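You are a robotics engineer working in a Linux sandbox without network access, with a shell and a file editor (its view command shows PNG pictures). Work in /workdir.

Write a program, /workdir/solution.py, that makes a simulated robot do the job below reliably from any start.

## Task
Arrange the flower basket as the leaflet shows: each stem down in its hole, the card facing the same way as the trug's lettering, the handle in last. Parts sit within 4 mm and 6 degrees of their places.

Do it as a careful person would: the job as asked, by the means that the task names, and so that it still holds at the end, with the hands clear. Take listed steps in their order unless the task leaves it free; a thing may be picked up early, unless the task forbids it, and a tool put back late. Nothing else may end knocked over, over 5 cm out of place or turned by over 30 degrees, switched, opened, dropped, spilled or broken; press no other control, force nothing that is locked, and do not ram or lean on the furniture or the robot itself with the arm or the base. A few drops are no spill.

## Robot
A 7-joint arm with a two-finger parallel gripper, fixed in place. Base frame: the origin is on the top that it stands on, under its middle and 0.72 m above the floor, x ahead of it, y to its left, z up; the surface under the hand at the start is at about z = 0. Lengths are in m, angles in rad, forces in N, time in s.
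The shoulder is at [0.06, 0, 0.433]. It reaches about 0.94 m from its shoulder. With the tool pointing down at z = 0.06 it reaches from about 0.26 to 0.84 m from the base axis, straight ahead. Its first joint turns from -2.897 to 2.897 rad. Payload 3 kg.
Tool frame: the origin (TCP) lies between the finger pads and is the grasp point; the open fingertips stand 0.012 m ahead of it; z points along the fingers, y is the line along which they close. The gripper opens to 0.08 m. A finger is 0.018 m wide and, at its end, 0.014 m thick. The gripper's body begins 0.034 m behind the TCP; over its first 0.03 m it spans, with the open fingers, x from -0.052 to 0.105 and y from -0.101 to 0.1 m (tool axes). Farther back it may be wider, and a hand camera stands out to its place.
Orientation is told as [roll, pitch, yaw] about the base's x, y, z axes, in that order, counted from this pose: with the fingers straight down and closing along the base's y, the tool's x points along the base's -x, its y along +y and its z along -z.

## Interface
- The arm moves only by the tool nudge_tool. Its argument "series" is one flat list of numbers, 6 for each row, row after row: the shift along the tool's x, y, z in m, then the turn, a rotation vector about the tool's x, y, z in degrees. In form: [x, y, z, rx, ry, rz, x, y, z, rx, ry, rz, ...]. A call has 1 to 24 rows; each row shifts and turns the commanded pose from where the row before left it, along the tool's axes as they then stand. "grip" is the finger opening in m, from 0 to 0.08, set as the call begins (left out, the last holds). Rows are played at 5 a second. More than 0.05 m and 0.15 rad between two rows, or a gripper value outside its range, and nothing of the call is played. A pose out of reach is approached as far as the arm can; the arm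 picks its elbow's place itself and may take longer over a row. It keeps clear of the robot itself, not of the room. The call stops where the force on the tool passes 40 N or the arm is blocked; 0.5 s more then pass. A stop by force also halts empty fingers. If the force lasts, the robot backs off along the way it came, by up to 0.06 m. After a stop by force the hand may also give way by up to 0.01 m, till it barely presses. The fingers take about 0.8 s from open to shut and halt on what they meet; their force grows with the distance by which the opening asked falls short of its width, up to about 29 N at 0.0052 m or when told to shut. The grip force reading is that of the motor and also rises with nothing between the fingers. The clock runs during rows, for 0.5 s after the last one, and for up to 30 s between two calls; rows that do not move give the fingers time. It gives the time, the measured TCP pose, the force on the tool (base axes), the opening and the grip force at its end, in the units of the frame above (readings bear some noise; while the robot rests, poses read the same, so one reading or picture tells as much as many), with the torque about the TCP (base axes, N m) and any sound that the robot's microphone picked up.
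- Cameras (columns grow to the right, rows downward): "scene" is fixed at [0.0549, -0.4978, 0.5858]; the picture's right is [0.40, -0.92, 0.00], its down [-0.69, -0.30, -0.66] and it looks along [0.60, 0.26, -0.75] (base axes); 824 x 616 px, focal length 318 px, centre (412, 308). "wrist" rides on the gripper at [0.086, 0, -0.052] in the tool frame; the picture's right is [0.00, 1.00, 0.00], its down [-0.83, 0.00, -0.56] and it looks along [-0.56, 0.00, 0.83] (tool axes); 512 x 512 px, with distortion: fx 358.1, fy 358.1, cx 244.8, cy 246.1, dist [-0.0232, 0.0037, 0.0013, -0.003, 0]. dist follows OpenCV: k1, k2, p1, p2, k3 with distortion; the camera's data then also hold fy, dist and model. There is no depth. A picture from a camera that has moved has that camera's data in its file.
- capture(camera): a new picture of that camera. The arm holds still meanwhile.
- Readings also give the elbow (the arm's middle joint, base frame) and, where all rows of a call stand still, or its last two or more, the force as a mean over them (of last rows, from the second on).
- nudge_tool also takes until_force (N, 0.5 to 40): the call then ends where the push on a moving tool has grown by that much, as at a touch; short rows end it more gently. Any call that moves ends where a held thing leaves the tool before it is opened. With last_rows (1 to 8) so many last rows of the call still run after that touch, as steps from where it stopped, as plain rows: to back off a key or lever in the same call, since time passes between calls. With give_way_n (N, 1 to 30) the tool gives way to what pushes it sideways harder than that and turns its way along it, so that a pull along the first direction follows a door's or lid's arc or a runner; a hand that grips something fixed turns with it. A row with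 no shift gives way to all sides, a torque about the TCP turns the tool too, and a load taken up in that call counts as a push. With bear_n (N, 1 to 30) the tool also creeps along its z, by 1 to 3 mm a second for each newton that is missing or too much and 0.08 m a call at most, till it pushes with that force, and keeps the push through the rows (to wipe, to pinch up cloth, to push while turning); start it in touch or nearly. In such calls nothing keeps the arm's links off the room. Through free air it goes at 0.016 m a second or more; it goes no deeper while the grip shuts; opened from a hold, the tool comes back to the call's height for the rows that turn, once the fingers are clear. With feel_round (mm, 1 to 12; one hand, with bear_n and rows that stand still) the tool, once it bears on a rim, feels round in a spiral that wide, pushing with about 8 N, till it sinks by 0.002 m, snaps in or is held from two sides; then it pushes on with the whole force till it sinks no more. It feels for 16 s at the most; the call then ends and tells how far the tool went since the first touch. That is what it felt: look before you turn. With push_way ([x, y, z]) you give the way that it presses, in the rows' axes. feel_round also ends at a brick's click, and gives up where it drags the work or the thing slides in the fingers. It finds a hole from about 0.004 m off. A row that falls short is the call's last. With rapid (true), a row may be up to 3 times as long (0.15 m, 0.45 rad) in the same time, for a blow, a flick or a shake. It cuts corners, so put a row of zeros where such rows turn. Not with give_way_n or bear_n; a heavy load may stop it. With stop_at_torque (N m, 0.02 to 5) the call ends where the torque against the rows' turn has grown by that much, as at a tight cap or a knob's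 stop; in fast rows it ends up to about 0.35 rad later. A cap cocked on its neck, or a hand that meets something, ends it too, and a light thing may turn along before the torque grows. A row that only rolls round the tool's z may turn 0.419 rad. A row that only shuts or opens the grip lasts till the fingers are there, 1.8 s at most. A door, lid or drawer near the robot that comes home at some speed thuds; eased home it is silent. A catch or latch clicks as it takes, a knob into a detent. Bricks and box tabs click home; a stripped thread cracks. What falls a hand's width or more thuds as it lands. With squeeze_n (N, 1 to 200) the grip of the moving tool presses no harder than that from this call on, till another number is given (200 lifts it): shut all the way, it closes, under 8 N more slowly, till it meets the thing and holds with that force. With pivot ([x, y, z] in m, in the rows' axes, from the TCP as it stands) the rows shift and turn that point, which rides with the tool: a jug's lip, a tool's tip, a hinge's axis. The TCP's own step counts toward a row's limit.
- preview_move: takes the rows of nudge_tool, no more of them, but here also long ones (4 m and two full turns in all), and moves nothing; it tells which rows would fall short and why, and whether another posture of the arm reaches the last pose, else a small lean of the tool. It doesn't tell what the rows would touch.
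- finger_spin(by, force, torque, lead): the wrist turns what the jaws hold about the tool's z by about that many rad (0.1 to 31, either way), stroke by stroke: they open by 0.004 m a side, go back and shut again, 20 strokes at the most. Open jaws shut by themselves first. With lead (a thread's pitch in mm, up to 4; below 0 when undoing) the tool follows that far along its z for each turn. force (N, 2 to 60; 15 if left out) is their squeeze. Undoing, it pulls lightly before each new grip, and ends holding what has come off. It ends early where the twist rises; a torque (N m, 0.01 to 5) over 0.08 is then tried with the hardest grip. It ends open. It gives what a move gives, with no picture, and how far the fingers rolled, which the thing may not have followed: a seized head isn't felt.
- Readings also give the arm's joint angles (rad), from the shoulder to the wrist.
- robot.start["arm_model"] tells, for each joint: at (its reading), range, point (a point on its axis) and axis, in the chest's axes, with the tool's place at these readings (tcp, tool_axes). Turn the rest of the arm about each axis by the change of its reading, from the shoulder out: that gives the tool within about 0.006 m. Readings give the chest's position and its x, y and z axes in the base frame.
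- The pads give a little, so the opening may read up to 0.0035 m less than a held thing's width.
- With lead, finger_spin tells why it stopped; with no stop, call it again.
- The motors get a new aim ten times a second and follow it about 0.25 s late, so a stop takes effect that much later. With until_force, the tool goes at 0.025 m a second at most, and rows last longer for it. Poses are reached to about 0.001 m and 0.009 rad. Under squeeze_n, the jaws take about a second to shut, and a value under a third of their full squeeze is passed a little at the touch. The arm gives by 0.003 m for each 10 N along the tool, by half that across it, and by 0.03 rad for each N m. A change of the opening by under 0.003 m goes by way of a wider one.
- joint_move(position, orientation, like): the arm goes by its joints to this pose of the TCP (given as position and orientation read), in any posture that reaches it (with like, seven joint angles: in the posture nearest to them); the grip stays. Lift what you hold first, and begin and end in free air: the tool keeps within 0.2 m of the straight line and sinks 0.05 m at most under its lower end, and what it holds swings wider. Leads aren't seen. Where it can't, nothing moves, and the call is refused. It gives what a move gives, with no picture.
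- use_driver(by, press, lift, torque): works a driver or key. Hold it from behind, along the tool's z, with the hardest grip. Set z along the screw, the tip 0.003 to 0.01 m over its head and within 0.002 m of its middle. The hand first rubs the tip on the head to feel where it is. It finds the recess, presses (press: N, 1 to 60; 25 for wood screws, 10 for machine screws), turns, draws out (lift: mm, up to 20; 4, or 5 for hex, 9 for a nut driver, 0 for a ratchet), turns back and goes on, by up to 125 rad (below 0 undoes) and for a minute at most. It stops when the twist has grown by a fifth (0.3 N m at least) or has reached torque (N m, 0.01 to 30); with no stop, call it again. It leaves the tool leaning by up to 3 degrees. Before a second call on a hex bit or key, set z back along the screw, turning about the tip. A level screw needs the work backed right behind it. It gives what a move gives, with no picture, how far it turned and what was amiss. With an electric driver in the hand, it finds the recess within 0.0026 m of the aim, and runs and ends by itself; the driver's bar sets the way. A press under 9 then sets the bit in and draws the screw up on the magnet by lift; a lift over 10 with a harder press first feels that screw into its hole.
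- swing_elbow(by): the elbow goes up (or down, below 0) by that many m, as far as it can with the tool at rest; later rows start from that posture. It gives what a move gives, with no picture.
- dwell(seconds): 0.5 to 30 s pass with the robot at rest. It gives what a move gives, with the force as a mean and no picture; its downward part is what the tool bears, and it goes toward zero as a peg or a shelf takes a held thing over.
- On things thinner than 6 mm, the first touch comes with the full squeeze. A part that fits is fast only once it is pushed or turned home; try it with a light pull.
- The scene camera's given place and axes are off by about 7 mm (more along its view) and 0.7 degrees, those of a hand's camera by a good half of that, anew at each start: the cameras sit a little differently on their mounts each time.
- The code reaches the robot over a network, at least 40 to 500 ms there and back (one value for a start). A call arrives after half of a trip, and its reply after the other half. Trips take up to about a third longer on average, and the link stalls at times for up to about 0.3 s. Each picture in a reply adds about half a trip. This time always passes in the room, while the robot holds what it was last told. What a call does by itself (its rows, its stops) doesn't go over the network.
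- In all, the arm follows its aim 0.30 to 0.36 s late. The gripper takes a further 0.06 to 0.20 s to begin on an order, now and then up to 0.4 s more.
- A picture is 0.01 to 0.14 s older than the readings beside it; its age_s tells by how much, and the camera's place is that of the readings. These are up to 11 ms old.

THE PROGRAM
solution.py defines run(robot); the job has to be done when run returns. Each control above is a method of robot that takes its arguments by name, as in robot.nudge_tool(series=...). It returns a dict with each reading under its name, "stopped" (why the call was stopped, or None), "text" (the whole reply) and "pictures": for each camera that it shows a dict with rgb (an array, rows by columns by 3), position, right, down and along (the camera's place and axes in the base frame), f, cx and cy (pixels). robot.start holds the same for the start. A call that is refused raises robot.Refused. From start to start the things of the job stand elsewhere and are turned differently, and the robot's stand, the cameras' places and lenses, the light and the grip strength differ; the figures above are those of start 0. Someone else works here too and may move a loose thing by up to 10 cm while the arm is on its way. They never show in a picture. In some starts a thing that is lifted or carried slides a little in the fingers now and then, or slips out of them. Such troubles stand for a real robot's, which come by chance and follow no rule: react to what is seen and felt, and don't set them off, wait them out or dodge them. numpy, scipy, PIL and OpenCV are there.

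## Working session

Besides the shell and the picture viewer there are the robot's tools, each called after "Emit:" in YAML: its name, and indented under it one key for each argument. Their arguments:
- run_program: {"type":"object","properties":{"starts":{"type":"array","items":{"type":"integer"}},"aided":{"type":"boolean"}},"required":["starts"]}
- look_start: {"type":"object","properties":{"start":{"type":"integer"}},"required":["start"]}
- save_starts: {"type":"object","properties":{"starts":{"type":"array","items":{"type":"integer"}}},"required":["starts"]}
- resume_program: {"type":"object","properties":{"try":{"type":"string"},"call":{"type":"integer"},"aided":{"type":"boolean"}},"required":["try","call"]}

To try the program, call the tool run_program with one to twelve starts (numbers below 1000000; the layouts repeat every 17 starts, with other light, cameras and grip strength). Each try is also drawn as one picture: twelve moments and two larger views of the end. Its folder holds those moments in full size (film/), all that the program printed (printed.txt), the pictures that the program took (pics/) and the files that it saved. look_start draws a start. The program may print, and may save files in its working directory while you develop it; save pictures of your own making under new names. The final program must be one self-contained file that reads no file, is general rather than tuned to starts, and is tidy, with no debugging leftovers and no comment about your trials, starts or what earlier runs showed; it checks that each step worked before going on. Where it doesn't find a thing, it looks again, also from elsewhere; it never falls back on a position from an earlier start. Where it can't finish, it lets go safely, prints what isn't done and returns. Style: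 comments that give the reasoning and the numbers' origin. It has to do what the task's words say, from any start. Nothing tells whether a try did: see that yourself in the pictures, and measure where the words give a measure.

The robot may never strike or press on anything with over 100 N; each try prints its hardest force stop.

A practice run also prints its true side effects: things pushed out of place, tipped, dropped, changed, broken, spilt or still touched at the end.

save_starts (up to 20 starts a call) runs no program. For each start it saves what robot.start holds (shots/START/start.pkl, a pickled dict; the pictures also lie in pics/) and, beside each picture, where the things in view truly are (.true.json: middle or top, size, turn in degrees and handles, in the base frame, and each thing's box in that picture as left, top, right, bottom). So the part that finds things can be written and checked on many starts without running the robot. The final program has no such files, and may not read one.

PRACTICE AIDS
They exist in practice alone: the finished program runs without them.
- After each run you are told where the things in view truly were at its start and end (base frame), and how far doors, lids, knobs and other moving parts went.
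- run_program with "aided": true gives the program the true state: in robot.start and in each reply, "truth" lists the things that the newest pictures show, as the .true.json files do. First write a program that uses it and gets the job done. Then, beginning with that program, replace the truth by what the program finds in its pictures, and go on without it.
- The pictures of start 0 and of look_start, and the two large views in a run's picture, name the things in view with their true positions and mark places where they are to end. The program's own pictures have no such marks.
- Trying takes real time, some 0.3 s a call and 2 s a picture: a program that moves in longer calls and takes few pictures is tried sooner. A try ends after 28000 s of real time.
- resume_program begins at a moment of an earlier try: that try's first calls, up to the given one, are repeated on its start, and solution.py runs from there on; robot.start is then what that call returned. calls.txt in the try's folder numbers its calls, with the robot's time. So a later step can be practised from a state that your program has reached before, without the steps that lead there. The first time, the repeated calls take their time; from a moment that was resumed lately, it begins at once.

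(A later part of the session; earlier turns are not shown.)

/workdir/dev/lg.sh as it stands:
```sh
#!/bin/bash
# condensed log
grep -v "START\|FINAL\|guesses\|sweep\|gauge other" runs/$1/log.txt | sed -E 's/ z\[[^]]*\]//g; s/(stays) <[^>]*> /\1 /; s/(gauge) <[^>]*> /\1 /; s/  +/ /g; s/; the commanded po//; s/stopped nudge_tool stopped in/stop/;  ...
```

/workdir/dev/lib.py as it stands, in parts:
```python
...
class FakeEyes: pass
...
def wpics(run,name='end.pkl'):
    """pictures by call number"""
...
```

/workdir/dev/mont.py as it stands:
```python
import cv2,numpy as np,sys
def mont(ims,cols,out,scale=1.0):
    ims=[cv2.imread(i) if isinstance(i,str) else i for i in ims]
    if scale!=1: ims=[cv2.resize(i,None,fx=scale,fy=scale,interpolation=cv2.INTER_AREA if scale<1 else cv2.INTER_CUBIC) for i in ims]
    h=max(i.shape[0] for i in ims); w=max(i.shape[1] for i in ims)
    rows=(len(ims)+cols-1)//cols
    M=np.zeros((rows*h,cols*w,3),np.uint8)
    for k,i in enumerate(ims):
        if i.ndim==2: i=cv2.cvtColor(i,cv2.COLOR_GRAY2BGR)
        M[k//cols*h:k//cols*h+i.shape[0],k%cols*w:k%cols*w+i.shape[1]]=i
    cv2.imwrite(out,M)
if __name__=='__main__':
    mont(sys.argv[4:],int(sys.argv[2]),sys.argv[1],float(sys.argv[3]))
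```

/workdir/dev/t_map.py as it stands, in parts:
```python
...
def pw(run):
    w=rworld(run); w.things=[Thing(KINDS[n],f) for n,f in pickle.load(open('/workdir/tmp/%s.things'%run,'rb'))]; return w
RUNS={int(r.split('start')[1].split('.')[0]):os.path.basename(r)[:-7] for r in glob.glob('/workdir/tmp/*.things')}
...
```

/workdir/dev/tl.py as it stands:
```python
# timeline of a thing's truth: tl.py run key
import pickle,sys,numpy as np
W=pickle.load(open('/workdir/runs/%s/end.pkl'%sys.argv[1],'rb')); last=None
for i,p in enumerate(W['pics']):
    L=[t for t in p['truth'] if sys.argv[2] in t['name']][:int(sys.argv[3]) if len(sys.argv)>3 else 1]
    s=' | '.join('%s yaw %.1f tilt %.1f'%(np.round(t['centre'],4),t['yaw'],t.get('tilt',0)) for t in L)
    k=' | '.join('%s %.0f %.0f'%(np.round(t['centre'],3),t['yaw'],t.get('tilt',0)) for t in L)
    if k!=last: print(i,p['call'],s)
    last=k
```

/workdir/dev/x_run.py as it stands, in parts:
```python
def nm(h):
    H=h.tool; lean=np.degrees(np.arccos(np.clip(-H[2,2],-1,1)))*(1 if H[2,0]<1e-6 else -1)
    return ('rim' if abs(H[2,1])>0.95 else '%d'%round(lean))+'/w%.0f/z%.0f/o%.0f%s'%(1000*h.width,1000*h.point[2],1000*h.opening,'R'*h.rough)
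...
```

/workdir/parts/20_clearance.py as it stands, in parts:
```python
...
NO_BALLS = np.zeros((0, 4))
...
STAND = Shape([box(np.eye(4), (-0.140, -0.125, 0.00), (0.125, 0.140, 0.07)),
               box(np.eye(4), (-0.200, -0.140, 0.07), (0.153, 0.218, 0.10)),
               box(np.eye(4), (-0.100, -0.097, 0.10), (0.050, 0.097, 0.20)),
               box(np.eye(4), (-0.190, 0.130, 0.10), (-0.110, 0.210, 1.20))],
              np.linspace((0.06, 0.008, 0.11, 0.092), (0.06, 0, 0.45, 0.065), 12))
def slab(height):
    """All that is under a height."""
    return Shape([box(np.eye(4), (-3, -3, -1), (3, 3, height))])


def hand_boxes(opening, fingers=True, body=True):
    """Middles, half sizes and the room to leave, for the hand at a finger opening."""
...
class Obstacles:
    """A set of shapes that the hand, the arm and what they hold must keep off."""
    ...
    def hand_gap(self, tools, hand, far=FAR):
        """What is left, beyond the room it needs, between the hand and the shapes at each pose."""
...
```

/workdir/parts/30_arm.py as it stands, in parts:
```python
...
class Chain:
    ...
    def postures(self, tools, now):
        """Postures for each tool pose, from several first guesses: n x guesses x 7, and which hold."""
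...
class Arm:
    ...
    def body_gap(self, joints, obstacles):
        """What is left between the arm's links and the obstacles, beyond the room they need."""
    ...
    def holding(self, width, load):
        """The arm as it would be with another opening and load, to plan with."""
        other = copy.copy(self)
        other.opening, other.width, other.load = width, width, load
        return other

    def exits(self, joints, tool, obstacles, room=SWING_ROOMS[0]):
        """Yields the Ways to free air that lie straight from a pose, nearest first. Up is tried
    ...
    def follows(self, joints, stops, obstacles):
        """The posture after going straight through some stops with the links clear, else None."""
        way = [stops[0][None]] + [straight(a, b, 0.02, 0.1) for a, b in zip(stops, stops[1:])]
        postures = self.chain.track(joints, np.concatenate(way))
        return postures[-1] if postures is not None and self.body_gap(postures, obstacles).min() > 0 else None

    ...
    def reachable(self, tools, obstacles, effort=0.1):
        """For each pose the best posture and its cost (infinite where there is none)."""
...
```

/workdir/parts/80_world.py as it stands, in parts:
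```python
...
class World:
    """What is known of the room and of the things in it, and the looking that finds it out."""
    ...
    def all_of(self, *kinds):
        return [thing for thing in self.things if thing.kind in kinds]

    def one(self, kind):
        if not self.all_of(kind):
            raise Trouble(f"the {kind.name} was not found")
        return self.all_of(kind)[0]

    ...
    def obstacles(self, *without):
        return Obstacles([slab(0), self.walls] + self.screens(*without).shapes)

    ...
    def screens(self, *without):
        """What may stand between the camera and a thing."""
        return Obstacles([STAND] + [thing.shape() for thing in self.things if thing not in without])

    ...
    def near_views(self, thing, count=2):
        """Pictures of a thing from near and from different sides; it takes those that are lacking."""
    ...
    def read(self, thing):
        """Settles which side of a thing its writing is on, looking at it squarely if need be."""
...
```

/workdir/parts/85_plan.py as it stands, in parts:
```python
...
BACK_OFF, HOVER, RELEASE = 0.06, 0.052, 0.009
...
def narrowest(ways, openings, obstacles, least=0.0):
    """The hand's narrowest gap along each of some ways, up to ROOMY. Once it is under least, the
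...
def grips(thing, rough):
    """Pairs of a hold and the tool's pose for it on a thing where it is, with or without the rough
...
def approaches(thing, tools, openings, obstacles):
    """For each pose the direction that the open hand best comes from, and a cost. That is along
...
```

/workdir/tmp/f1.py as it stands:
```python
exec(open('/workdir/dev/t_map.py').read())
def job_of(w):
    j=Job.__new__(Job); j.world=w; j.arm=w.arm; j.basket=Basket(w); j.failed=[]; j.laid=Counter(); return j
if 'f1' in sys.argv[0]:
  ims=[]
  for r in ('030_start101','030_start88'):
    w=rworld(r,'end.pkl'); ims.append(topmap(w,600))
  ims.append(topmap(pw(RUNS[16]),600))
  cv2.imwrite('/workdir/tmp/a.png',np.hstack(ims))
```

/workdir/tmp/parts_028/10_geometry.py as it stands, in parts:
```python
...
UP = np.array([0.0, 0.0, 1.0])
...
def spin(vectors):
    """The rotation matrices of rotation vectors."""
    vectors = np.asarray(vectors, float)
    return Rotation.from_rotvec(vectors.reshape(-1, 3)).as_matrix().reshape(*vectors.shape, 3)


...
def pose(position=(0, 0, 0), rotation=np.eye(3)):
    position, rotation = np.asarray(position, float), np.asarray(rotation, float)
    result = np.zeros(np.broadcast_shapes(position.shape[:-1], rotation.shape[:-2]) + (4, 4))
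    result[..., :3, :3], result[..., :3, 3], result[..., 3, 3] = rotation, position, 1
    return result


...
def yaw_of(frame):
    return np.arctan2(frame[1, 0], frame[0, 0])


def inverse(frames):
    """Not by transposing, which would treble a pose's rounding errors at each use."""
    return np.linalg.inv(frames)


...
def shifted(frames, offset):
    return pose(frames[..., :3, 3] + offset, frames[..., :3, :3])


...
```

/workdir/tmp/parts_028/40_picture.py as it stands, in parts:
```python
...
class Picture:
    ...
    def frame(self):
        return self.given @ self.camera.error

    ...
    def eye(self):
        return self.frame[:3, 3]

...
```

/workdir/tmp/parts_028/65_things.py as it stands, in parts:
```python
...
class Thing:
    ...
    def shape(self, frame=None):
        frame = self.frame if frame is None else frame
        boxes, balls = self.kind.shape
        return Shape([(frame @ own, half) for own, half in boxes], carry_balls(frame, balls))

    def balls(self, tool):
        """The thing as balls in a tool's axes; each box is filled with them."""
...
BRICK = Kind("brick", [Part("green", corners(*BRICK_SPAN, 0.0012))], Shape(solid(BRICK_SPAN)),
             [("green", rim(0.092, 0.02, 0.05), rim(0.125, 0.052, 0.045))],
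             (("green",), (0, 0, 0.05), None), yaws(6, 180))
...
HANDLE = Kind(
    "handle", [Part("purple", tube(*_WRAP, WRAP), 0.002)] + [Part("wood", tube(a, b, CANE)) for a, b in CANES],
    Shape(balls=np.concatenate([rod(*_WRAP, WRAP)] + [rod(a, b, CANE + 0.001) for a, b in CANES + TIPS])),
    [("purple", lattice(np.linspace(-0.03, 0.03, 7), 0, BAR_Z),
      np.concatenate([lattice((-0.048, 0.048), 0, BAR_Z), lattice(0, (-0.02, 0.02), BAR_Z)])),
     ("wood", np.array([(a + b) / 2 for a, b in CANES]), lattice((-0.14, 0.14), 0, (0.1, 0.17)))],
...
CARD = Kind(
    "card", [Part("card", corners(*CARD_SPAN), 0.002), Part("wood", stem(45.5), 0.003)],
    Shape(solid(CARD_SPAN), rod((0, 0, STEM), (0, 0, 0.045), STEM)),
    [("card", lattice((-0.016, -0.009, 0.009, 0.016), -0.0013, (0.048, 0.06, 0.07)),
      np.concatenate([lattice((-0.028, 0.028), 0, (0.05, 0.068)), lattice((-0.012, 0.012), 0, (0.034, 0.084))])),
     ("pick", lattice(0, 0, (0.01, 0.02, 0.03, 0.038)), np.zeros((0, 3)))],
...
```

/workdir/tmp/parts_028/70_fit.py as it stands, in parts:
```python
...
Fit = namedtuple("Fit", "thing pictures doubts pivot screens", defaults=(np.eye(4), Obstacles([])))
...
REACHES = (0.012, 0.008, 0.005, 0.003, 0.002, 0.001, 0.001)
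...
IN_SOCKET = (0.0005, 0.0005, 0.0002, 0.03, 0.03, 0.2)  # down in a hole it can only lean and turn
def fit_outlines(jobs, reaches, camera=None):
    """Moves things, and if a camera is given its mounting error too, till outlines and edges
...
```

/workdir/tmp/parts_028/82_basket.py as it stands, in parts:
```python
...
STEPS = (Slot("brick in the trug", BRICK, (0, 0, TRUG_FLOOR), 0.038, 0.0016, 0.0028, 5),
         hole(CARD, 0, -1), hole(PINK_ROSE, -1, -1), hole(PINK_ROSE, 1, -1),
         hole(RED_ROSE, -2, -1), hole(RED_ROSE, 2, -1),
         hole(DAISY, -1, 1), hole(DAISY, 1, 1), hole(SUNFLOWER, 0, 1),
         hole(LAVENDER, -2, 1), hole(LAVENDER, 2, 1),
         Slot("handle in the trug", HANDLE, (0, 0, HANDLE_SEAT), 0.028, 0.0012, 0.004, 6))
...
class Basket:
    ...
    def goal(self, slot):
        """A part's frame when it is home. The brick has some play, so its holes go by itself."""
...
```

View /workdir/tmp/a.png

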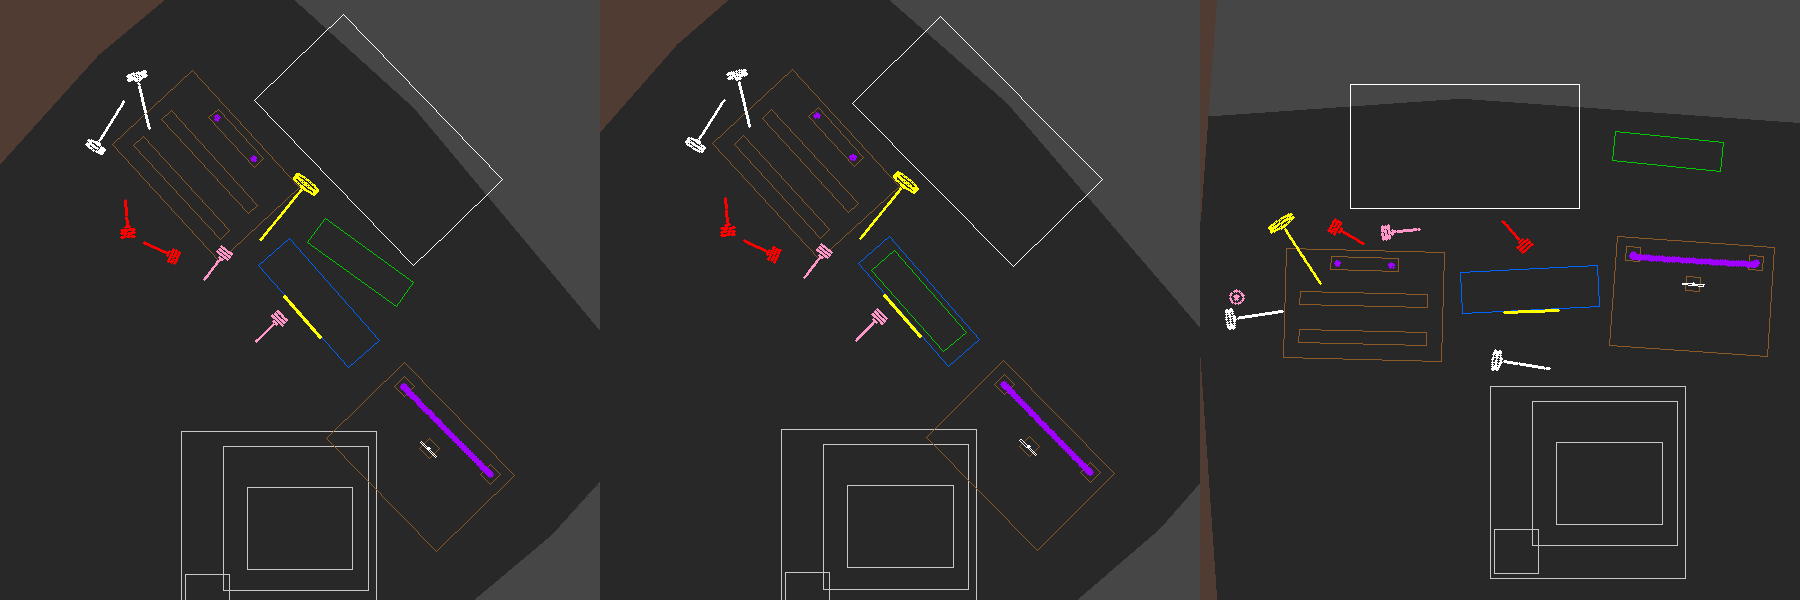

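```bash
cd /workdir; export OMP_NUM_THREADS=1; cat > tmp/f4.py <<'EOF'
exec(open('/workdir/tmp/f1.py').read())
exec(open('/workdir/dev/x_run.py').read().split('def _key')[0])
def why(w,th,tool,op):
    m,h,r=hand_boxes(op); out=[]
    for n,s in [('stand',STAND),('table',slab(0)),('walls',w.walls)]+[(t.kind.name,t.shape()) for t in w.things if t is not th]:
        ob=Obstacles([s]); g=[ob.hand_gap(tool[None],(m[i:i+1],h[i:i+1],r[i:i+1]))[0] for i in range(len(m))]
        if min(g)<0.008: out.append('%s/p%d %.1f'%(n,np.argmin(g),1000*min(g)))
    return out
if 'f4' in sys.argv[0]:
  w=pw(RUNS[6]); job=job_of(w); th=w.one(CARD); arm=w.arm; w.one(BRICK).frame=job.basket.goal(STEPS[0]); ob=w.obstacles(th)
  pairs=job.grips(th,False); tools=np.array([t for _,t in pairs]); op=np.array([h.opening for h,_ in pairs])
  g=narrowest([tools],op,ob,-1); J,c=arm.reachable(tools,ob); comes,ac=approaches(th,tools,op,ob)
  JJ,good=arm.chain.postures(tools,arm.joints)
  for i in np.argsort(-g)[:45]:
    bg=arm.body_gap(JJ[i][good[i]],ob).max() if good[i].any() else None
    print(nm(pairs[i][0]),tools[i][:3,2].round(2),'gap %.1f'%(1000*g[i]),'cost %.1f'%c[i],'appr %.1f'%ac[i],bg and round(1000*bg),why(w,th,tools[i],op[i]))
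EOF
python3 -W ignore tmp/f4.py | cut -c1-200
```

```text
-9/w40/z66/o58 [ 0.12 -0.12 -0.98] gap 5.0 cost 0.9 appr inf 9 ['handle/p5 6.6']
-9/w40/z66/o58 [ 0.07 -0.17 -0.98] gap 5.0 cost 1.1 appr inf 7 ['handle/p5 6.2']
-9/w40/z66/o58 [ 0.17 -0.08 -0.98] gap 5.0 cost 0.8 appr 0.9 11 ['handle/p5 7.3']
9/w40/z66/o58 [ 0.17 -0.08 -0.98] gap 5.0 cost 0.7 appr 0.0 22 ['stand/p3 6.3', 'handle/p5 7.9']
9/w40/z66/o58 [ 0.12 -0.12 -0.98] gap 4.9 cost 0.7 appr 0.0 20 ['stand/p3 4.9', 'handle/p5 8.0']
9/w40/z66/o58 [ 0.07 -0.17 -0.98] gap 3.7 cost 0.9 appr 0.1 18 ['stand/p3 3.7']
9/w40/z66/o58 [ 0.17 -0.08 -0.98] gap 2.9 cost 0.8 appr 0.2 11 ['stand/p3 2.9', 'handle/p5 6.2']
9/w40/z66/o58 [ 0.17 -0.08 -0.98] gap 2.9 cost 0.7 appr 0.2 17 ['stand/p3 2.9', 'handle/p5 7.1']
-9/w40/z66/o58 [ 0.07 -0.17 -0.98] gap 1.5 cost 1.0 appr inf 13 ['handle/p4 1.5']
-9/w40/z66/o58 [ 0.12 -0.12 -0.98] gap 1.4 cost 0.8 appr inf 15 ['handle/p4 1.4']
-9/w40/z66/o58 [ 0.17 -0.08 -0.98] gap 1.4 cost 0.7 appr inf 17 ['handle/p4 1.4']
-25/w40/z66/o58 [ 0.31 -0.31 -0.9 ] gap 1.1 cost 1.3 appr inf 33 ['stand/p0 1.1', 'handle/p3 1.5']
-25/w40/z66/o58 [ 0.35 -0.27 -0.9 ] gap 1.0 cost 0.9 appr inf 35 ['stand/p0 3.9', 'handle/p3 1.0']
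9/w40/z66/o58 [ 0.12 -0.12 -0.98] gap 0.0 cost 0.8 appr 0.5 15 ['stand/p3 0.0', 'handle/p5 7.2']
-16/w40/z66/o58 [ 0.16 -0.26 -0.95] gap -1.1 cost 1.3 appr inf 16 ['stand/p0 5.8', 'handle/p4 -1.1']
9/w40/z66/o58 [ 0.12 -0.12 -0.98] gap -1.1 cost 0.9 appr inf 9 ['stand/p3 -1.1', 'handle/p5 6.4']
9/w40/z66/o58 [ 0.07 -0.17 -0.98] gap -1.2 cost 1.0 appr inf 13 ['stand/p3 -1.2', 'handle/p5 7.3']
-16/w40/z66/o58 [ 0.25 -0.16 -0.95] gap -1.2 cost 0.8 appr inf 19 ['handle/p4 -1.2']
-16/w40/z66/o58 [ 0.21 -0.21 -0.96] gap -1.2 cost 1.0 appr inf 18 ['stand/p0 7.5', 'handle/p4 -1.2']
16/w40/z66/o58 [ 0.25 -0.16 -0.95] gap -1.8 cost 0.8 appr inf 25 ['stand/p3 -1.8']
16/w40/z66/o58 [ 0.25 -0.16 -0.95] gap -1.8 cost 0.8 appr inf 19 ['stand/p3 -1.8']
16/w40/z66/o58 [ 0.25 -0.16 -0.95] gap -1.8 cost 0.8 appr inf 30 ['stand/p3 -1.8']
-9/w40/z66/o58 [ 0.07 -0.17 -0.98] gap -3.5 cost 0.9 appr inf 18 ['handle/p4 -3.5']
-9/w40/z66/o58 [ 0.17 -0.08 -0.98] gap -3.6 cost 0.7 appr inf 22 ['handle/p4 -3.6']
-9/w40/z66/o58 [ 0.12 -0.12 -0.98] gap -3.6 cost 0.7 appr inf 20 ['handle/p4 -3.6']
-25/w40/z66/o58 [ 0.26 -0.36 -0.9 ] gap -3.8 cost 1.8 appr inf 32 ['stand/p6 -3.8', 'handle/p3 1.3']
60/w40/z66/o58 [-0.6   0.61 -0.52] gap -4.2 cost 0.2 appr inf 30 ['table/p3 4.0', 'handle/p1 -4.2']
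60/w40/z66/o58 [-0.6   0.61 -0.52] gap -4.2 cost 0.2 appr inf 25 ['table/p3 1.5', 'handle/p1 -4.2']
60/w40/z66/o58 [-0.6   0.61 -0.52] gap -4.2 cost 0.3 appr inf 19 ['table/p3 -1.6', 'handle board/p3 5.8', 'handle/p1 -4.2']
-60/w40/z66/o58 [-0.6   0.61 -0.52] gap -4.2 cost 0.2 appr inf 19 ['handle/p1 -4.2']
-25/w40/z66/o58 [ 0.31 -0.31 -0.9 ] gap -4.5 cost 1.3 appr inf 39 ['stand/p0 1.1', 'handle/p3 -4.5']
-25/w40/z66/o58 [ 0.35 -0.27 -0.9 ] gap -5.0 cost 1.0 appr inf 40 ['stand/p0 3.9', 'handle/p3 -5.0']
9/w40/z66/o58 [ 0.07 -0.17 -0.98] gap -5.2 cost 1.1 appr inf 7 ['stand/p3 -5.2', 'handle/p5 7.0']
-60/w40/z66/o58 [-0.6   0.61 -0.52] gap -5.2 cost 0.2 appr inf 25 ['handle/p4 -5.2']
-60/w40/z66/o58 [-0.6   0.61 -0.52] gap -5.5 cost 0.2 appr inf 30 ['handle/p4 -5.5']
16/w40/z66/o58 [ 0.21 -0.21 -0.96] gap -5.8 cost 1.0 appr inf 18 ['stand/p3 -5.8']
16/w40/z66/o58 [ 0.21 -0.21 -0.96] gap -5.8 cost 1.0 appr inf 29 ['stand/p3 -5.8']
16/w40/z66/o58 [ 0.21 -0.21 -0.96] gap -5.8 cost 1.0 appr inf 24 ['stand/p3 -5.8']
-25/w40/z66/o58 [ 0.26 -0.36 -0.9 ] gap -6.0 cost 1.8 appr inf 38 ['stand/p6 -6.0', 'handle/p3 -4.7']
-16/w40/z66/o58 [ 0.16 -0.26 -0.95] gap -6.0 cost 1.3 appr inf 22 ['stand/p0 5.8', 'handle/p4 -6.0']
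-16/w40/z66/o58 [ 0.25 -0.16 -0.95] gap -6.1 cost 0.8 appr inf 25 ['handle/p4 -6.1']
-16/w40/z66/o58 [ 0.21 -0.21 -0.96] gap -6.1 cost 1.0 appr inf 24 ['stand/p0 7.5', 'handle/p4 -6.1']
-35/w40/z66/o58 [ 0.45 -0.38 -0.81] gap -6.6 cost 1.1 appr inf 54 ['stand/p5 -2.4', 'handle/p3 -6.6']
-35/w40/z66/o58 [ 0.45 -0.38 -0.81] gap -6.6 cost 1.1 appr inf 57 ['stand/p0 -3.0', 'handle/p3 -6.6']
-35/w40/z66/o58 [ 0.45 -0.38 -0.81] gap -6.6 cost 1.0 appr inf 53 ['stand/p0 -3.0', 'handle/p3 -6.6']
```

```bash
cd /workdir; export OMP_NUM_THREADS=1; cat > tmp/f5.py <<'EOF'
exec(open('/workdir/tmp/f4.py').read())
w=pw(RUNS[6]); job=job_of(w); th=w.one(CARD); arm=w.arm; w.one(BRICK).frame=job.basket.goal(STEPS[0]); ob=w.obstacles(th)
pairs=job.grips(th,False); tools=np.array([t for _,t in pairs]); op=np.array([h.opening for h,_ in pairs])
J,c=arm.reachable(tools,ob); comes,ac=approaches(th,tools,op,ob)
for i in np.flatnonzero(np.isfinite(ac+c)):
    h,t=pairs[i]; stops=[shifted(t,BACK_OFF*comes[i]),t,shifted(t,0.033*UP)]; load=Thing(CARD,inverse(h.tool)).balls(np.eye(4))
    b=arm.follows(J[i],stops[1::-1],ob); a=None if b is None else arm.follows(b,stops,ob)
    print(nm(h),'%.2f'%h.cost,t[:3,2].round(2),'z %.3f'%t[2,3],'up:',why(w,th,stops[2],0.04),b is not None,a is not None, b is not None and any(arm.holding(h.opening,NO_BALLS).exits(b,stops[0],ob)), a is not None and any(arm.holding(h.width,load).exits(a,stops[2],ob)))
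print(w.one(HANDLE).frame[:3,2])
EOF
python3 -W ignore tmp/f5.py | cut -c1-200
```

```text
9/w40/z66/o58 1.04 [ 0.17 -0.08 -0.98] z 0.074 up: ['handle/p2 0.3'] True True False True
9/w40/z66/o58 0.32 [ 0.12 -0.12 -0.98] z 0.080 up: ['handle/p2 0.1'] True True False True
9/w40/z66/o58 1.32 [ 0.17 -0.08 -0.98] z 0.080 up: ['handle/p2 -0.1'] True True False True
9/w40/z66/o58 1.00 [ 0.12 -0.12 -0.98] z 0.085 up: ['handle/p2 0.1'] True True False True
9/w40/z66/o58 2.00 [ 0.07 -0.17 -0.98] z 0.085 up: ['handle/p2 -0.0'] True True True True
9/w40/z66/o58 2.00 [ 0.17 -0.08 -0.98] z 0.085 up: ['handle/p2 -0.1'] True True False False
-9/w40/z66/o58 1.04 [ 0.17 -0.08 -0.98] z 0.074 up: ['handle/p4 -16.5'] True True False False
[0.0044 0.0125 0.9999]
```

```bash
cd /workdir; python3 dev/tl.py 027_start2 brick | head; dev/lg.sh 027_start2 200 | grep -i "PLAN\|LAY\|MISHAP" | cut -c1-170 | head -8;  python3 dev/tl.py 030_start88 cane | head; dev/lg.sh 030_start88 200 | grep -i "handle\|MISHAP" | cut -c1-170 | sed -n 8,30p; grep -h "MISHAP" runs/02[5-8]*/log.txt runs/030*/log.txt | sed 's/^[^ ]* //' | sort | uniq -c | sort -rn | head -40; ls -d runs/02[5-8]* runs/030* | wc -l
```

```text
0 4 [ 0.263 -0.148  0.037] yaw -94.0 tilt 0.0
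7 61 [ 0.583 -0.108  0.029] yaw -96.0 tilt 0.0
[44|75|5] PLAN brick in the trug 0.935 <brick [ 0.263 -0.148 0.037] err[-0.2 0.1 0. ] dtilt0 dyaw179.9> 0/w54/z54/o80
[59|118|11] MISHAP the brick slipped out
[67|132|13] PLAN brick in the trug inf None None
[67|132|14] PLAN brick in the trug inf None None
[67|132|14] MISHAP the brick is out of the hand's reach
[72|140|15] PLAN brick in the trug inf None None
[72|140|16] PLAN brick in the trug inf None None
[72|140|16] MISHAP the brick is out of the hand's reach
0 5 [0.373 0.034 0.109] yaw -71.0 tilt 0.0
97 672 [0.266 0.019 0.013] yaw -54.0 tilt 90.0
[662|1045|129] reached <handle [0.374 0.034 0.109] err[0.8 0.1 0.1] dtilt0 dyaw0.1> [-0.1 -0. 0. ] [0.5 0.5 0. ]
[669|1056|129] MISHAP the handle slipped out
[682|1070|132] settle <handle [0.374 0.033 0.109] FALSE? dtilt-90 dyaw-16.3> 2 0.02 0.0216 [-0.26 -0.15 -0.19 0.03]
[688|1079|133] settle <handle [0.177 0.321 0.143] FALSE? dtilt-14 dyaw67.9> 2 0.245 0.0861 [-0.2 -0.16 -0.25]
[695|1088|134] settle <handle [ 0.333 0.547 -0.008] FALSE? dtilt-12 dyaw44.3> 2 0.0584 0.0156 [-0.23]
[703|1097|135] settle <handle [0.332 0.534 0.028] FALSE? dtilt-11 dyaw35.2> 2 0.0485 0.00601 [-0.26]
[709|1104|136] settle <handle [0.338 0.518 0.065] FALSE? dtilt-5 dyaw34.7> 2 0.0358 0.0103 [-0.28]
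[719|1114|138] settle <handle [0.374 0.034 0.109] FALSE? dtilt-90 dyaw-16.8> 2 0.077 0.0106 [-0.28 -0.2 -0.23 0.03]
[727|1126|139] settle <handle [0.266 0.02 0.014] err[-0.4 1.2 0.6] dtilt0 dyaw0.8> 2 0.554 0.609 [ 0.09 0.42 -0.02]
[727|1126|139] PLAN handle in the trug inf None None
[727|1126|140] PLAN handle in the trug inf None None
[727|1126|140] PLAN handle in its block inf None None
[727|1126|140] PLAN handle in its block inf None None
[727|1126|140] MISHAP the handle is out of the hand's reach
[735|1136|141] stays <handle board [0.307 0.012 0.018] err[ 0.3 0.7 -0. ] dtilt0 dyaw0.1> 2 0.978 0.918 True
[735|1136|141] stays <handle [0.265 0.02 0.014] err[-0.8 1.3 0.8] dtilt0 dyaw0.6> 2 0.595 1 True
[735|1136|141] PLAN handle in the trug inf None None
[735|1136|141] PLAN handle in the trug inf None None
[735|1136|141] PLAN handle in its block inf None None
[735|1136|141] PLAN handle in its block inf None None
[735|1136|142] MISHAP the handle is out of the hand's reach
[741|1142|142] stays <handle board [0.308 0.012 0.018] err[ 0.5 0.7 -0. ] dtilt0 dyaw0.1> 2 0.928 0.907 True
[741|1142|143] stays <handle [0.266 0.02 0.014] err[-0.3 1.1 0.9] dtilt0 dyaw0.6> 2 0.59 1 True
     11 MISHAP the red rose is out of the hand's reach
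     11 MISHAP the card slipped out
     10 MISHAP the pink rose is out of the hand's reach
     10 MISHAP the daisy is out of the hand's reach
     10 MISHAP the card is out of the hand's reach
      9 MISHAP the brick is out of the hand's reach
      9 MISHAP the arm found no way to put the brick down
      8 MISHAP the handle is out of the hand's reach
      6 MISHAP the pink rose slipped out
      6 MISHAP no card was found
      4 MISHAP the red rose is no longer where it was
      4 MISHAP the pink rose is no longer where it was
      3 MISHAP there is no room to set the pink rose down as it is held
      3 MISHAP there is no room to set the card down as it is held
      3 MISHAP the fingers did not get the pink rose
      3 MISHAP the daisy slipped out
      2 MISHAP the trug is no longer where it was
      2 MISHAP the red rose slipped out
      2 MISHAP the handle is no longer where it was
      2 MISHAP the handle did not go into its place
      2 MISHAP the fingers did not get the daisy
      2 MISHAP the fingers did not get the card
      2 MISHAP the daisy is no longer where it was
      2 MISHAP the brick slipped out
      1 MISHAP there is no room to set the red rose down as it is held
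      1 MISHAP there is no room to set the daisy down as it is held
      1 MISHAP there is no room to set the brick down as it is held
      1 MISHAP the red rose is not where it was put
      1 MISHAP the red rose is not in its place
      1 MISHAP the pink rose did not come free
      1 MISHAP the handle slipped out
      1 MISHAP the handle is not in its place
      1 MISHAP the fingers did not get the sunflower
      1 MISHAP the fingers did not get the brick
      1 MISHAP the brick is no longer where it was
      1 MISHAP the brick did not go into its place
43
```

```bash
cd /workdir; export OMP_NUM_THREADS=1; cp -r parts tmp/parts_030; cat > tmp/c2.py <<'EOF'
exec(open('/workdir/dev/lib.py').read())
import re
def truth_card(p):
    t=[t for t in p.truth if 'card' in t['name']][0]; return t
for run in sys.argv[1:]:
    P,W=wpics(run); w=World(None,None); w.things=W['things']
    if not w.all_of(CARD): continue
    card=w.one(CARD); b=Basket(w)
    calls=[int(l[1:].split('|')[0]) for l in open('/workdir/runs/%s/log.txt'%run) if 'stays <card' in l and ' 0.079]' in l]
    out=[]
    for c in calls[1:]:
        e=FakeEyes(); e.pictures=[p for k,p in P.items() if c-25<=k<=c and not p.held]; w.eyes=e; w.look=lambda *a:None
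        card.frame=b.goal(STEPS[1]); views=w.near_views(card)
        if not views: continue
        ty=np.radians(truth_card(views[-1])['yaw']); res=[]
        for off in (0,-0.15,0.3):
          fits=[]
          for a in (0,-0.2,0.2,-0.4,0.4,-0.6,0.6):
            s=Thing(CARD,pose(card.frame[:3,3],spin((ty+off+a)*UP)))
            m,=fit_outlines([Fit(s,views,IN_SOCKET,np.eye(4),w.screens(card))],REACHES[2:])
            fits.append((m.found-0.1*(a!=0),np.degrees((yaw_of(s.frame)-ty+np.pi)%(2*np.pi)-np.pi)))
          res.append('%.2f/%.1f>%.2f/%.1f'%(*fits[0],*max(fits)))
        out.append('%d(%d): '%(c,len(views))+'  '.join(res))
    print(run,' || '.join(out),flush=True)
EOF
(python3 -W ignore tmp/c2.py 030_start{86,88,92,93,97,98,99,100} > tmp/c2a.txt 2>&1 &); python3 -W ignore tmp/c2.py 028_start{85,87,89,90,91,94,95,96} 2>&1 | cut -c1-250; sleep 10; cut -c1-250 tmp/c2a.txt
```

```text
028_start85 474(1): 0.79/1.0>0.79/1.0  0.74/-0.7>0.74/-0.7  0.68/4.9>0.69/1.7 || 510(1): 0.95/1.3>0.95/1.3  0.81/-1.1>0.86/1.8  0.68/11.0>0.85/2.3
028_start87 504(1): 0.86/2.8>0.86/2.8  0.72/0.0>0.72/3.1  0.68/3.8>0.69/0.5 || 548(1): 0.81/3.2>0.81/3.2  0.59/-1.3>0.66/3.4  0.57/4.0>0.61/3.6
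028_start89 567(1): 0.85/-1.0>0.85/-1.0  0.83/-2.3>0.83/-2.3  0.44/13.4>0.76/0.1 || 602(1): 0.99/-0.7>0.99/-0.7  0.99/-1.2>0.99/-1.2  1.00/0.5>1.00/0.5 || 632(1): 0.88/-1.3>0.88/-1.3  0.86/-2.2>0.86/-2.2  0.56/9.1>0.78/-0.4
028_start90 464(1): 0.99/0.7>0.99/0.7  0.99/0.3>0.99/0.3  0.99/1.8>0.99/1.8 || 504(1): 1.00/0.0>1.00/0.0  1.00/-0.5>1.00/-0.5  1.00/1.2>1.00/1.2
028_start91 551(1): 0.81/-1.7>0.81/-1.7  0.68/-9.9>0.71/-0.4  0.72/4.0>0.72/0.5 || 592(1): 1.00/-0.4>1.00/-0.4  1.00/-0.9>1.00/-0.9  1.00/1.0>1.00/1.0
028_start94 452(1): 0.85/1.6>0.85/1.6  0.85/0.4>0.85/0.4  0.72/3.8>0.76/-1.4 || 494(1): 0.96/0.7>0.96/0.7  0.95/0.2>0.95/0.2  0.96/1.7>0.96/1.7
028_start95 472(1): 0.71/0.7>0.71/0.7  0.72/-0.4>0.72/-0.4  0.44/15.8>0.65/-2.4 || 515(1): 0.96/2.0>0.96/2.0  0.96/1.2>0.96/1.2  0.86/5.2>0.86/5.2
028_start96 526(1): 0.68/-2.0>0.68/-2.0  0.69/-2.6>0.69/-2.6  0.60/16.8>0.60/16.8 || 567(1): 0.70/-2.1>0.70/-2.1  0.72/-2.8>0.72/-2.8  0.64/15.1>0.65/-3.3
030_start86 1101(1): 0.76/-0.8>0.76/-0.8  0.75/-3.9>0.75/-3.9  0.55/15.0>0.66/-3.3 || 1145(1): 1.00/-0.9>1.00/-0.9  1.00/-1.4>1.00/-1.4  1.00/0.5>1.00/0.5
030_start88 655(1): 0.72/-3.1>0.72/-3.1  0.72/-3.3>0.72/-3.3  0.72/-2.0>0.72/-2.0 || 675(1): 0.72/-3.1>0.72/-3.1  0.72/-3.3>0.72/-3.3  0.72/-2.0>0.72/-2.0
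030_start92 
030_start93 685(1): 0.80/-1.8>0.80/-1.8  0.74/-4.1>0.74/-4.1  0.46/13.3>0.67/-3.1 || 753(1): 0.75/-3.6>0.75/-3.6  0.71/-6.7>0.71/-6.7  0.51/11.6>0.68/-2.5
030_start97 708(1): 0.90/0.2>0.90/0.2  0.82/-1.5>0.82/-1.5  0.86/1.8>0.86/1.8 || 789(1): 0.90/0.1>0.90/0.1  0.84/-0.9>0.84/-0.9  0.89/1.5>0.89/1.5
030_start98 676(1): 0.51/-0.0>0.51/-0.0  0.49/-0.9>0.49/-0.9  0.53/3.7>0.53/3.7 || 736(1): 0.47/-0.5>0.47/-0.5  0.47/-1.4>0.47/-1.4  0.51/3.5>0.51/3.5
030_start99 718(1): 0.77/-1.9>0.77/-1.9  0.67/-4.0>0.67/-4.0  0.47/9.3>0.63/-0.4 || 781(1): 0.99/-1.1>0.99/-1.1  0.99/-1.7>0.99/-1.7  0.97/1.0>0.97/1.0
030_start100 767(1): 0.75/0.1>0.75/0.1  0.70/-5.3>0.70/-5.3  0.43/16.2>0.67/-2.9 || 858(1): 0.99/-0.4>0.99/-0.4  0.99/-0.9>0.99/-0.9  0.99/0.7>0.99/0.7
```

```bash
cd /workdir; export OMP_NUM_THREADS=1; cat parts/60_look.py; grep -n "def showing" -A8 parts/*.py | cut -c1-170; sed -i 's/views=w.near_views(card)/views=showing(e.pictures,card.anchor,NEAR)[:5]/' tmp/c2.py; (python3 -W ignore tmp/c2.py 030_start{86,88,93,97,98,99,100} > tmp/c2a.txt 2>&1 &); python3 -W ignore tmp/c2.py 028_start{85,87,89,90,91,94,95,96} 2>&1 | cut -c1-250; sleep 5; cut -c1-250 tmp/c2a.txt
```

```text
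# ---------------------------------------------------------------------------------------------
# Looking: bringing the hand's camera to where it sees a place.
# ---------------------------------------------------------------------------------------------


class Eyes:
    """Takes pictures, and keeps those of the hand's camera."""

    def __init__(self, robot, arm):
        self.robot, self.arm, self.pictures = robot, arm, []
        self.wrist, self.scene = Camera(), Camera()
        self.held = []  # the convex parts of what the hand holds, in the tool's axes
        self.first = Picture(robot.start["pictures"]["wrist"], Camera())
        self.mount = inverse(arm.tool) @ self.first.given

    def in_view(self, tool, points):
        """The share of some points that the hand's camera would have in view at a pose."""
        moved = carry(self.first.given @ inverse(tool @ self.mount), points)
        return self.first.shows(self.first.pixels(moved)).mean()

    def overview(self):
        return Picture(self.robot.capture(camera="scene")["pictures"]["scene"], self.scene)

    def shoot(self):
        return Picture(self.robot.capture(camera="wrist")["pictures"]["wrist"], self.wrist)

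    def keep(self, picture):
        """Keeps the picture just taken as one of the table: the fingers and what they hold are left out."""
        fingers = [corners(middle - half, middle + half) for middle, half, _ in zip(*hand_boxes(self.arm.width, body=False))]
        for points in fingers + self.held:
            picture.blank(carry(self.arm.tool, points))
        self.pictures.append(picture)
        return picture

    def snap(self):
        return self.keep(self.shoot())

    def look(self, target, directions, costs, distances, obstacles, height):
        """A picture of target from one of the directions, each with its cost, and from one of the
        distances, the first being best; None if the arm gets to none of them."""
        eyes = target + np.multiply.outer(distances, directions).reshape(-1, 3)
        cost = np.add.outer(0.25 * np.arange(len(distances)), costs).ravel()
        along = unit(target - eyes)
        right = unit(np.cross(along, (0.6, 0.8, 0.01)))
        axes = np.stack([right, np.cross(along, right), along], -1)
        rolls = spin(np.arange(12)[:, None] * np.pi / 6 * UP)
        tools = (pose(eyes[:, None], axes[:, None] @ rolls) @ inverse(self.mount)).reshape(-1, 4, 4)
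        # Poses with the fingers pointing down are the easiest on the arm's wrist.
        cost = np.repeat(cost, len(rolls)) + 0.5 * (1 + tools[:, 2, 2]) \
            + 0.05 * gap_between(self.arm.aim, tools)[1]
        return self.snap() if self.arm.go_to_any(tools, cost, obstacles, height) else None
parts/72_search.py:30:def showing(pictures, points, within=0.9):
parts/72_search.py-31-    """The pictures that have a point, or any of several, in view: nearest first."""
parts/72_search.py-32-    middle = np.reshape(points, (-1, 3)).mean(0)
parts/72_search.py-33-    near = [each for each in pictures if each.shows(each.pixels(points)).any() and norm(each.eye - middle) < within]
parts/72_search.py-34-    return sorted(near, key=lambda each: norm(each.eye - middle))
parts/72_search.py-35-
parts/72_search.py-36-
parts/72_search.py-37-def climb(kind, frame, pictures):
parts/72_search.py-38-    """The best pose near a frame and its score, by random trials in ever smaller steps."""
028_start85 474(4): 0.83/-0.1>0.83/-0.1  0.84/-0.2>0.84/-0.2  0.84/0.1>0.84/0.1 || 510(5): 0.89/1.7>0.89/1.7  0.89/1.5>0.89/1.5  0.88/2.0>0.88/2.0
028_start87 504(5): 0.76/-0.1>0.76/-0.1  0.76/-0.2>0.76/-0.2  0.77/0.1>0.77/0.1 || 548(5): 0.67/0.3>0.67/0.3  0.68/0.0>0.68/0.0  0.66/1.0>0.66/1.0
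028_start89 350(3): 0.84/0.5>0.84/0.5  0.83/0.2>0.83/0.2  0.82/1.0>0.82/1.0 || 567(5): 0.86/0.5>0.86/0.5  0.86/0.4>0.86/0.4  0.87/0.7>0.87/0.7 || 602(4): 0.73/-0.5>0.73/-0.5  0.74/-1.0>0.74/-1.0  0.72/0.4>0.72/0.4 || 632(5): 0.89/-0.7>0.89/-0.7  0.88
028_start90 464(5): 0.93/0.2>0.93/0.2  0.93/0.2>0.93/0.2  0.92/0.4>0.92/0.4 || 504(5): 0.73/-0.5>0.73/-0.5  0.73/-0.5>0.73/-0.5  0.72/-0.2>0.72/-0.2
028_start91 232(2): 0.86/0.5>0.86/0.5  0.75/-0.5>0.76/1.1  0.83/2.5>0.83/2.5 || 551(5): 0.78/-0.0>0.78/-0.0  0.77/-0.3>0.77/-0.3  0.75/0.8>0.75/0.8 || 592(5): 0.64/-0.1>0.64/-0.1  0.64/-0.3>0.64/-0.3  0.64/0.2>0.64/0.2
028_start94 239(1): 0.77/-2.9>0.77/-2.9  0.75/-6.8>0.75/-6.8  0.61/8.0>0.62/-5.2 || 452(5): 0.72/-0.2>0.72/-0.2  0.72/-0.6>0.72/-0.6  0.70/0.3>0.70/0.3 || 494(5): 0.64/-0.1>0.64/-0.1  0.64/-0.3>0.64/-0.3  0.63/0.4>0.63/0.4
028_start95 472(5): 0.76/0.7>0.76/0.7  0.76/0.5>0.76/0.5  0.76/1.1>0.76/1.1 || 515(5): 0.86/0.6>0.86/0.6  0.86/0.5>0.86/0.5  0.85/1.0>0.85/1.0
028_start96 330(2): 0.91/1.1>0.91/1.1  0.90/0.9>0.90/0.9  0.90/1.6>0.90/1.6 || 526(5): 0.81/-0.2>0.81/-0.2  0.81/-0.2>0.81/-0.2  0.81/-0.0>0.81/-0.0 || 567(5): 0.87/-0.4>0.87/-0.4  0.87/-0.4>0.87/-0.4  0.88/-0.3>0.88/-0.3
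030_start86 1101(5): 0.50/-0.8>0.50/-0.8  0.50/-1.3>0.50/-1.3  0.47/6.0>0.47/6.0 || 1145(5): 0.82/0.2>0.82/0.2  0.81/-0.0>0.81/-0.0  0.79/0.7>0.79/0.7
030_start88 284(1): 0.49/-4.8>0.75/1.1  0.59/-5.8>0.76/1.5  0.75/0.3>0.75/0.3 || 655(5): 0.52/0.6>0.52/0.6  0.52/0.4>0.52/0.4  0.53/1.0>0.53/1.0 || 675(4): 0.82/0.0>0.82/0.0  0.82/-0.1>0.82/-0.1  0.82/0.3>0.82/0.3
030_start93 685(5): 0.61/-0.5>0.61/-0.5  0.62/-1.1>0.62/-1.1  0.64/0.3>0.64/0.3 || 753(5): 0.50/-0.5>0.50/-0.5  0.50/-0.7>0.50/-0.7  0.51/0.6>0.51/0.6
030_start97 708(4): 0.49/-0.1>0.49/-0.1  0.48/-0.6>0.48/-0.6  0.22/14.8>0.39/0.1 || 789(3): 0.55/0.1>0.55/0.1  0.54/-0.2>0.54/-0.2  0.55/0.8>0.55/0.8
030_start98 676(5): 0.87/0.2>0.87/0.2  0.87/-0.0>0.87/-0.0  0.87/0.6>0.87/0.6 || 736(5): 0.88/-1.3>0.88/-1.3  0.88/-1.6>0.88/-1.6  0.88/-0.6>0.88/-0.6
030_start99 610(3): 0.82/-0.8>0.82/-0.8  0.82/-0.8>0.82/-0.8  0.80/-0.4>0.80/-0.4 || 718(5): 0.86/-0.6>0.86/-0.6  0.85/-0.7>0.85/-0.7  0.89/0.1>0.89/0.1 || 781(5): 0.93/0.6>0.93/0.6  0.93/0.3>0.93/0.3  0.93/0.9>0.93/0.9
030_start100 306(3): 0.95/0.2>0.95/0.2  0.95/0.1>0.95/0.1  0.95/0.4>0.95/0.4 || 767(5): 0.61/-0.3>0.61/-0.3  0.61/-0.5>0.61/-0.5  0.39/6.5>0.51/-0.2 || 858(5): 0.69/-0.3>0.69/-0.3  0.69/-0.5>0.69/-0.5  0.69/0.2>0.69/0.2
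```

```bash
cd /workdir; for r in 030_start98 030_start100 030_start93 030_start97 028_start87 028_start90; do echo $r; python3 dev/tl.py $r trug | tail -1; python3 dev/tl.py $r cane | tail -3; dev/lg.sh $r 200 | grep "<handle \[" | grep "gauge\|felt\|above\|stays" | tail -4 | cut -c1-190; done
```

```text
030_start98
0 5 [0.321 0.183 0.025] yaw -25.0 tilt 0.0
107 701 [0.377 0.239 0.191] yaw 155.0 tilt 1.0
108 704 [0.32  0.182 0.174] yaw 155.0 tilt 1.0
109 717 [0.32  0.179 0.123] yaw 155.0 tilt 2.0
[709|1265|145] above <handle [0.322 0.184 0.156] err[0.4 1. 0.7] dtilt0 dyaw-0.0>
[711|1272|145] felt <handle [0.322 0.184 0.124] err[0.1 0.6 0.6] dtilt0 dyaw-0.0> [1.2 0.6] depth 27.4 of 0.028 [ 0.4 -0.4 0.1] False False
[720|1284|146] stays <handle [0.321 0.179 0.123] err[ 0.6 0.3 -0.3] dtilt0 dyaw-0.2> 2 0.707 0.983 True
[736|1306|151] stays <handle [0.32 0.179 0.122] err[ 0.3 0.2 -0.5] dtilt0 dyaw0.7> 2 0.691 0.969 True
030_start100
0 5 [0.308 0.36  0.025] yaw -90.0 tilt 0.0
124 819 [0.195 0.361 0.34 ] yaw 90.0 tilt 0.0
125 822 [0.305 0.362 0.177] yaw 90.0 tilt 0.0
126 835 [0.304 0.36  0.123] yaw 90.0 tilt 2.0
[827|1293|145] above <handle [0.309 0.36 0.156] err[ 0.9 -1.4 0.2] dtilt0 dyaw0.1>
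[829|1300|145] felt <handle [0.307 0.358 0.124] err[ 0.4 -1.3 0.2] dtilt0 dyaw0.2> [ 1.8 -0.8] depth 26.8 of 0.028 [0.5 1.5 0.6] False False
[839|1317|147] stays <handle [0.304 0.359 0.123] err[-0.4 -1.2 0.1] dtilt0 dyaw-0.1> 2 0.692 0.99 True
[858|1347|152] stays <handle [0.303 0.359 0.123] err[-0.7 -1. 0. ] dtilt1 dyaw-0.1> 2 0.61 0.992 True
030_start93
31 147 [0.355 0.255 0.025] yaw -83.0 tilt 0.0
109 715 [0.241 0.257 0.235] yaw 97.0 tilt 0.0
110 718 [0.356 0.255 0.174] yaw 97.0 tilt 0.0
111 731 [0.352 0.255 0.123] yaw 97.0 tilt 2.0
[723|1319|125] above <handle [0.356 0.256 0.156] err[ 0.2 0.5 -0.5] dtilt0 dyaw-0.3>
[725|1326|125] felt <handle [0.355 0.256 0.124] err[ 0.7 0.1 -0.1] dtilt0 dyaw-0.3> [-0.6 -0.5] depth 27.1 of 0.028 [0.5 0.4 0.9] False False
[735|1344|126] stays <handle [0.352 0.255 0.123] err[-0. 0.5 -0.1] dtilt-0 dyaw-0.6> 2 0.84 0.994 True
[753|1373|132] stays <handle [0.352 0.255 0.123] err[-0.4 0.4 -0.3] dtilt-0 dyaw-0.4> 2 0.794 0.994 True
030_start97
0 10 [0.329 0.039 0.025] yaw -90.0 tilt 0.0
96 727 [0.4   0.039 0.211] yaw -90.0 tilt 0.0
97 730 [0.328 0.038 0.176] yaw -90.0 tilt 0.0
98 743 [0.329 0.038 0.123] yaw -90.0 tilt 0.0
[735|1174|123] above <handle [0.329 0.04 0.155] err[0.8 0.9 0.4] dtilt0 dyaw-0.6>
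[737|1180|123] felt <handle [0.33 0.039 0.123] err[0.7 1.3 0.5] dtilt0 dyaw-0.6> [ 0.8 -2. ] depth 27.5 of 0.028 [-0.1 0.5 0.9] False False
[746|1192|124] stays <handle [0.329 0.039 0.123] err[-0.4 0.6 0. ] dtilt0 dyaw-0.5> 2 0.722 0.959 True
[789|1247|131] stays <handle [0.329 0.039 0.123] err[-0. 0.5 -0. ] dtilt0 dyaw-0.1> 2 0.584 0.963 True
028_start87
0 4 [0.33  0.143 0.025] yaw -87.0 tilt 0.0
92 515 [0.4   0.145 0.213] yaw -87.0 tilt 0.0
93 517 [0.329 0.143 0.178] yaw -87.0 tilt 0.0
94 530 [0.327 0.143 0.123] yaw -87.0 tilt 2.0
[522|1255|145] above <handle [0.329 0.143 0.156] err[-0.8 1. -0.2] dtilt0 dyaw0.1>
[524|1262|145] felt <handle [0.328 0.143 0.123] err[ 0.2 0.4 -0.1] dtilt-1 dyaw0.1> [0.4 0.1] depth 28.1 of 0.028 [ 0.1 -0.4 -0.2] False False
[533|1283|147] stays <handle [0.326 0.143 0.123] err[-1.2 -0.1 -0.1] dtilt-0 dyaw-0.1> 2 0.584 0.965 0.00563
[548|1321|153] stays <handle [0.326 0.143 0.123] err[-1.4 -0.3 -0.2] dtilt-1 dyaw-0.2> 2 0.576 0.967 0.000601
028_start90
0 4 [0.121 0.366 0.025] yaw 175.0 tilt 0.0
99 476 [0.12  0.331 0.193] yaw -6.0 tilt 0.0
100 478 [0.12  0.365 0.173] yaw -6.0 tilt 0.0
101 490 [0.121 0.366 0.123] yaw -5.0 tilt 0.0
[483|997|117] above <handle [0.12 0.366 0.155] err[-1. 1.1 1.4] dtilt0 dyaw-0.2>
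[485|1004|117] felt <handle [0.12 0.366 0.124] err[-0.9 1.3 1.3] dtilt0 dyaw-0.2> [ 0.4 -0.3] depth 26.7 of 0.028 [ 1.2 -0.8 0.9] False False
[492|1014|119] stays <handle [0.121 0.366 0.123] err[-0.3 0.2 0. ] dtilt0 dyaw-0.5> 2 0.666 0.982 0.00034
[504|1039|125] stays <handle [0.121 0.367 0.123] err[-0.1 0.9 0.3] dtilt1 dyaw-1.0> 2 0.599 0.969 0.00276
```

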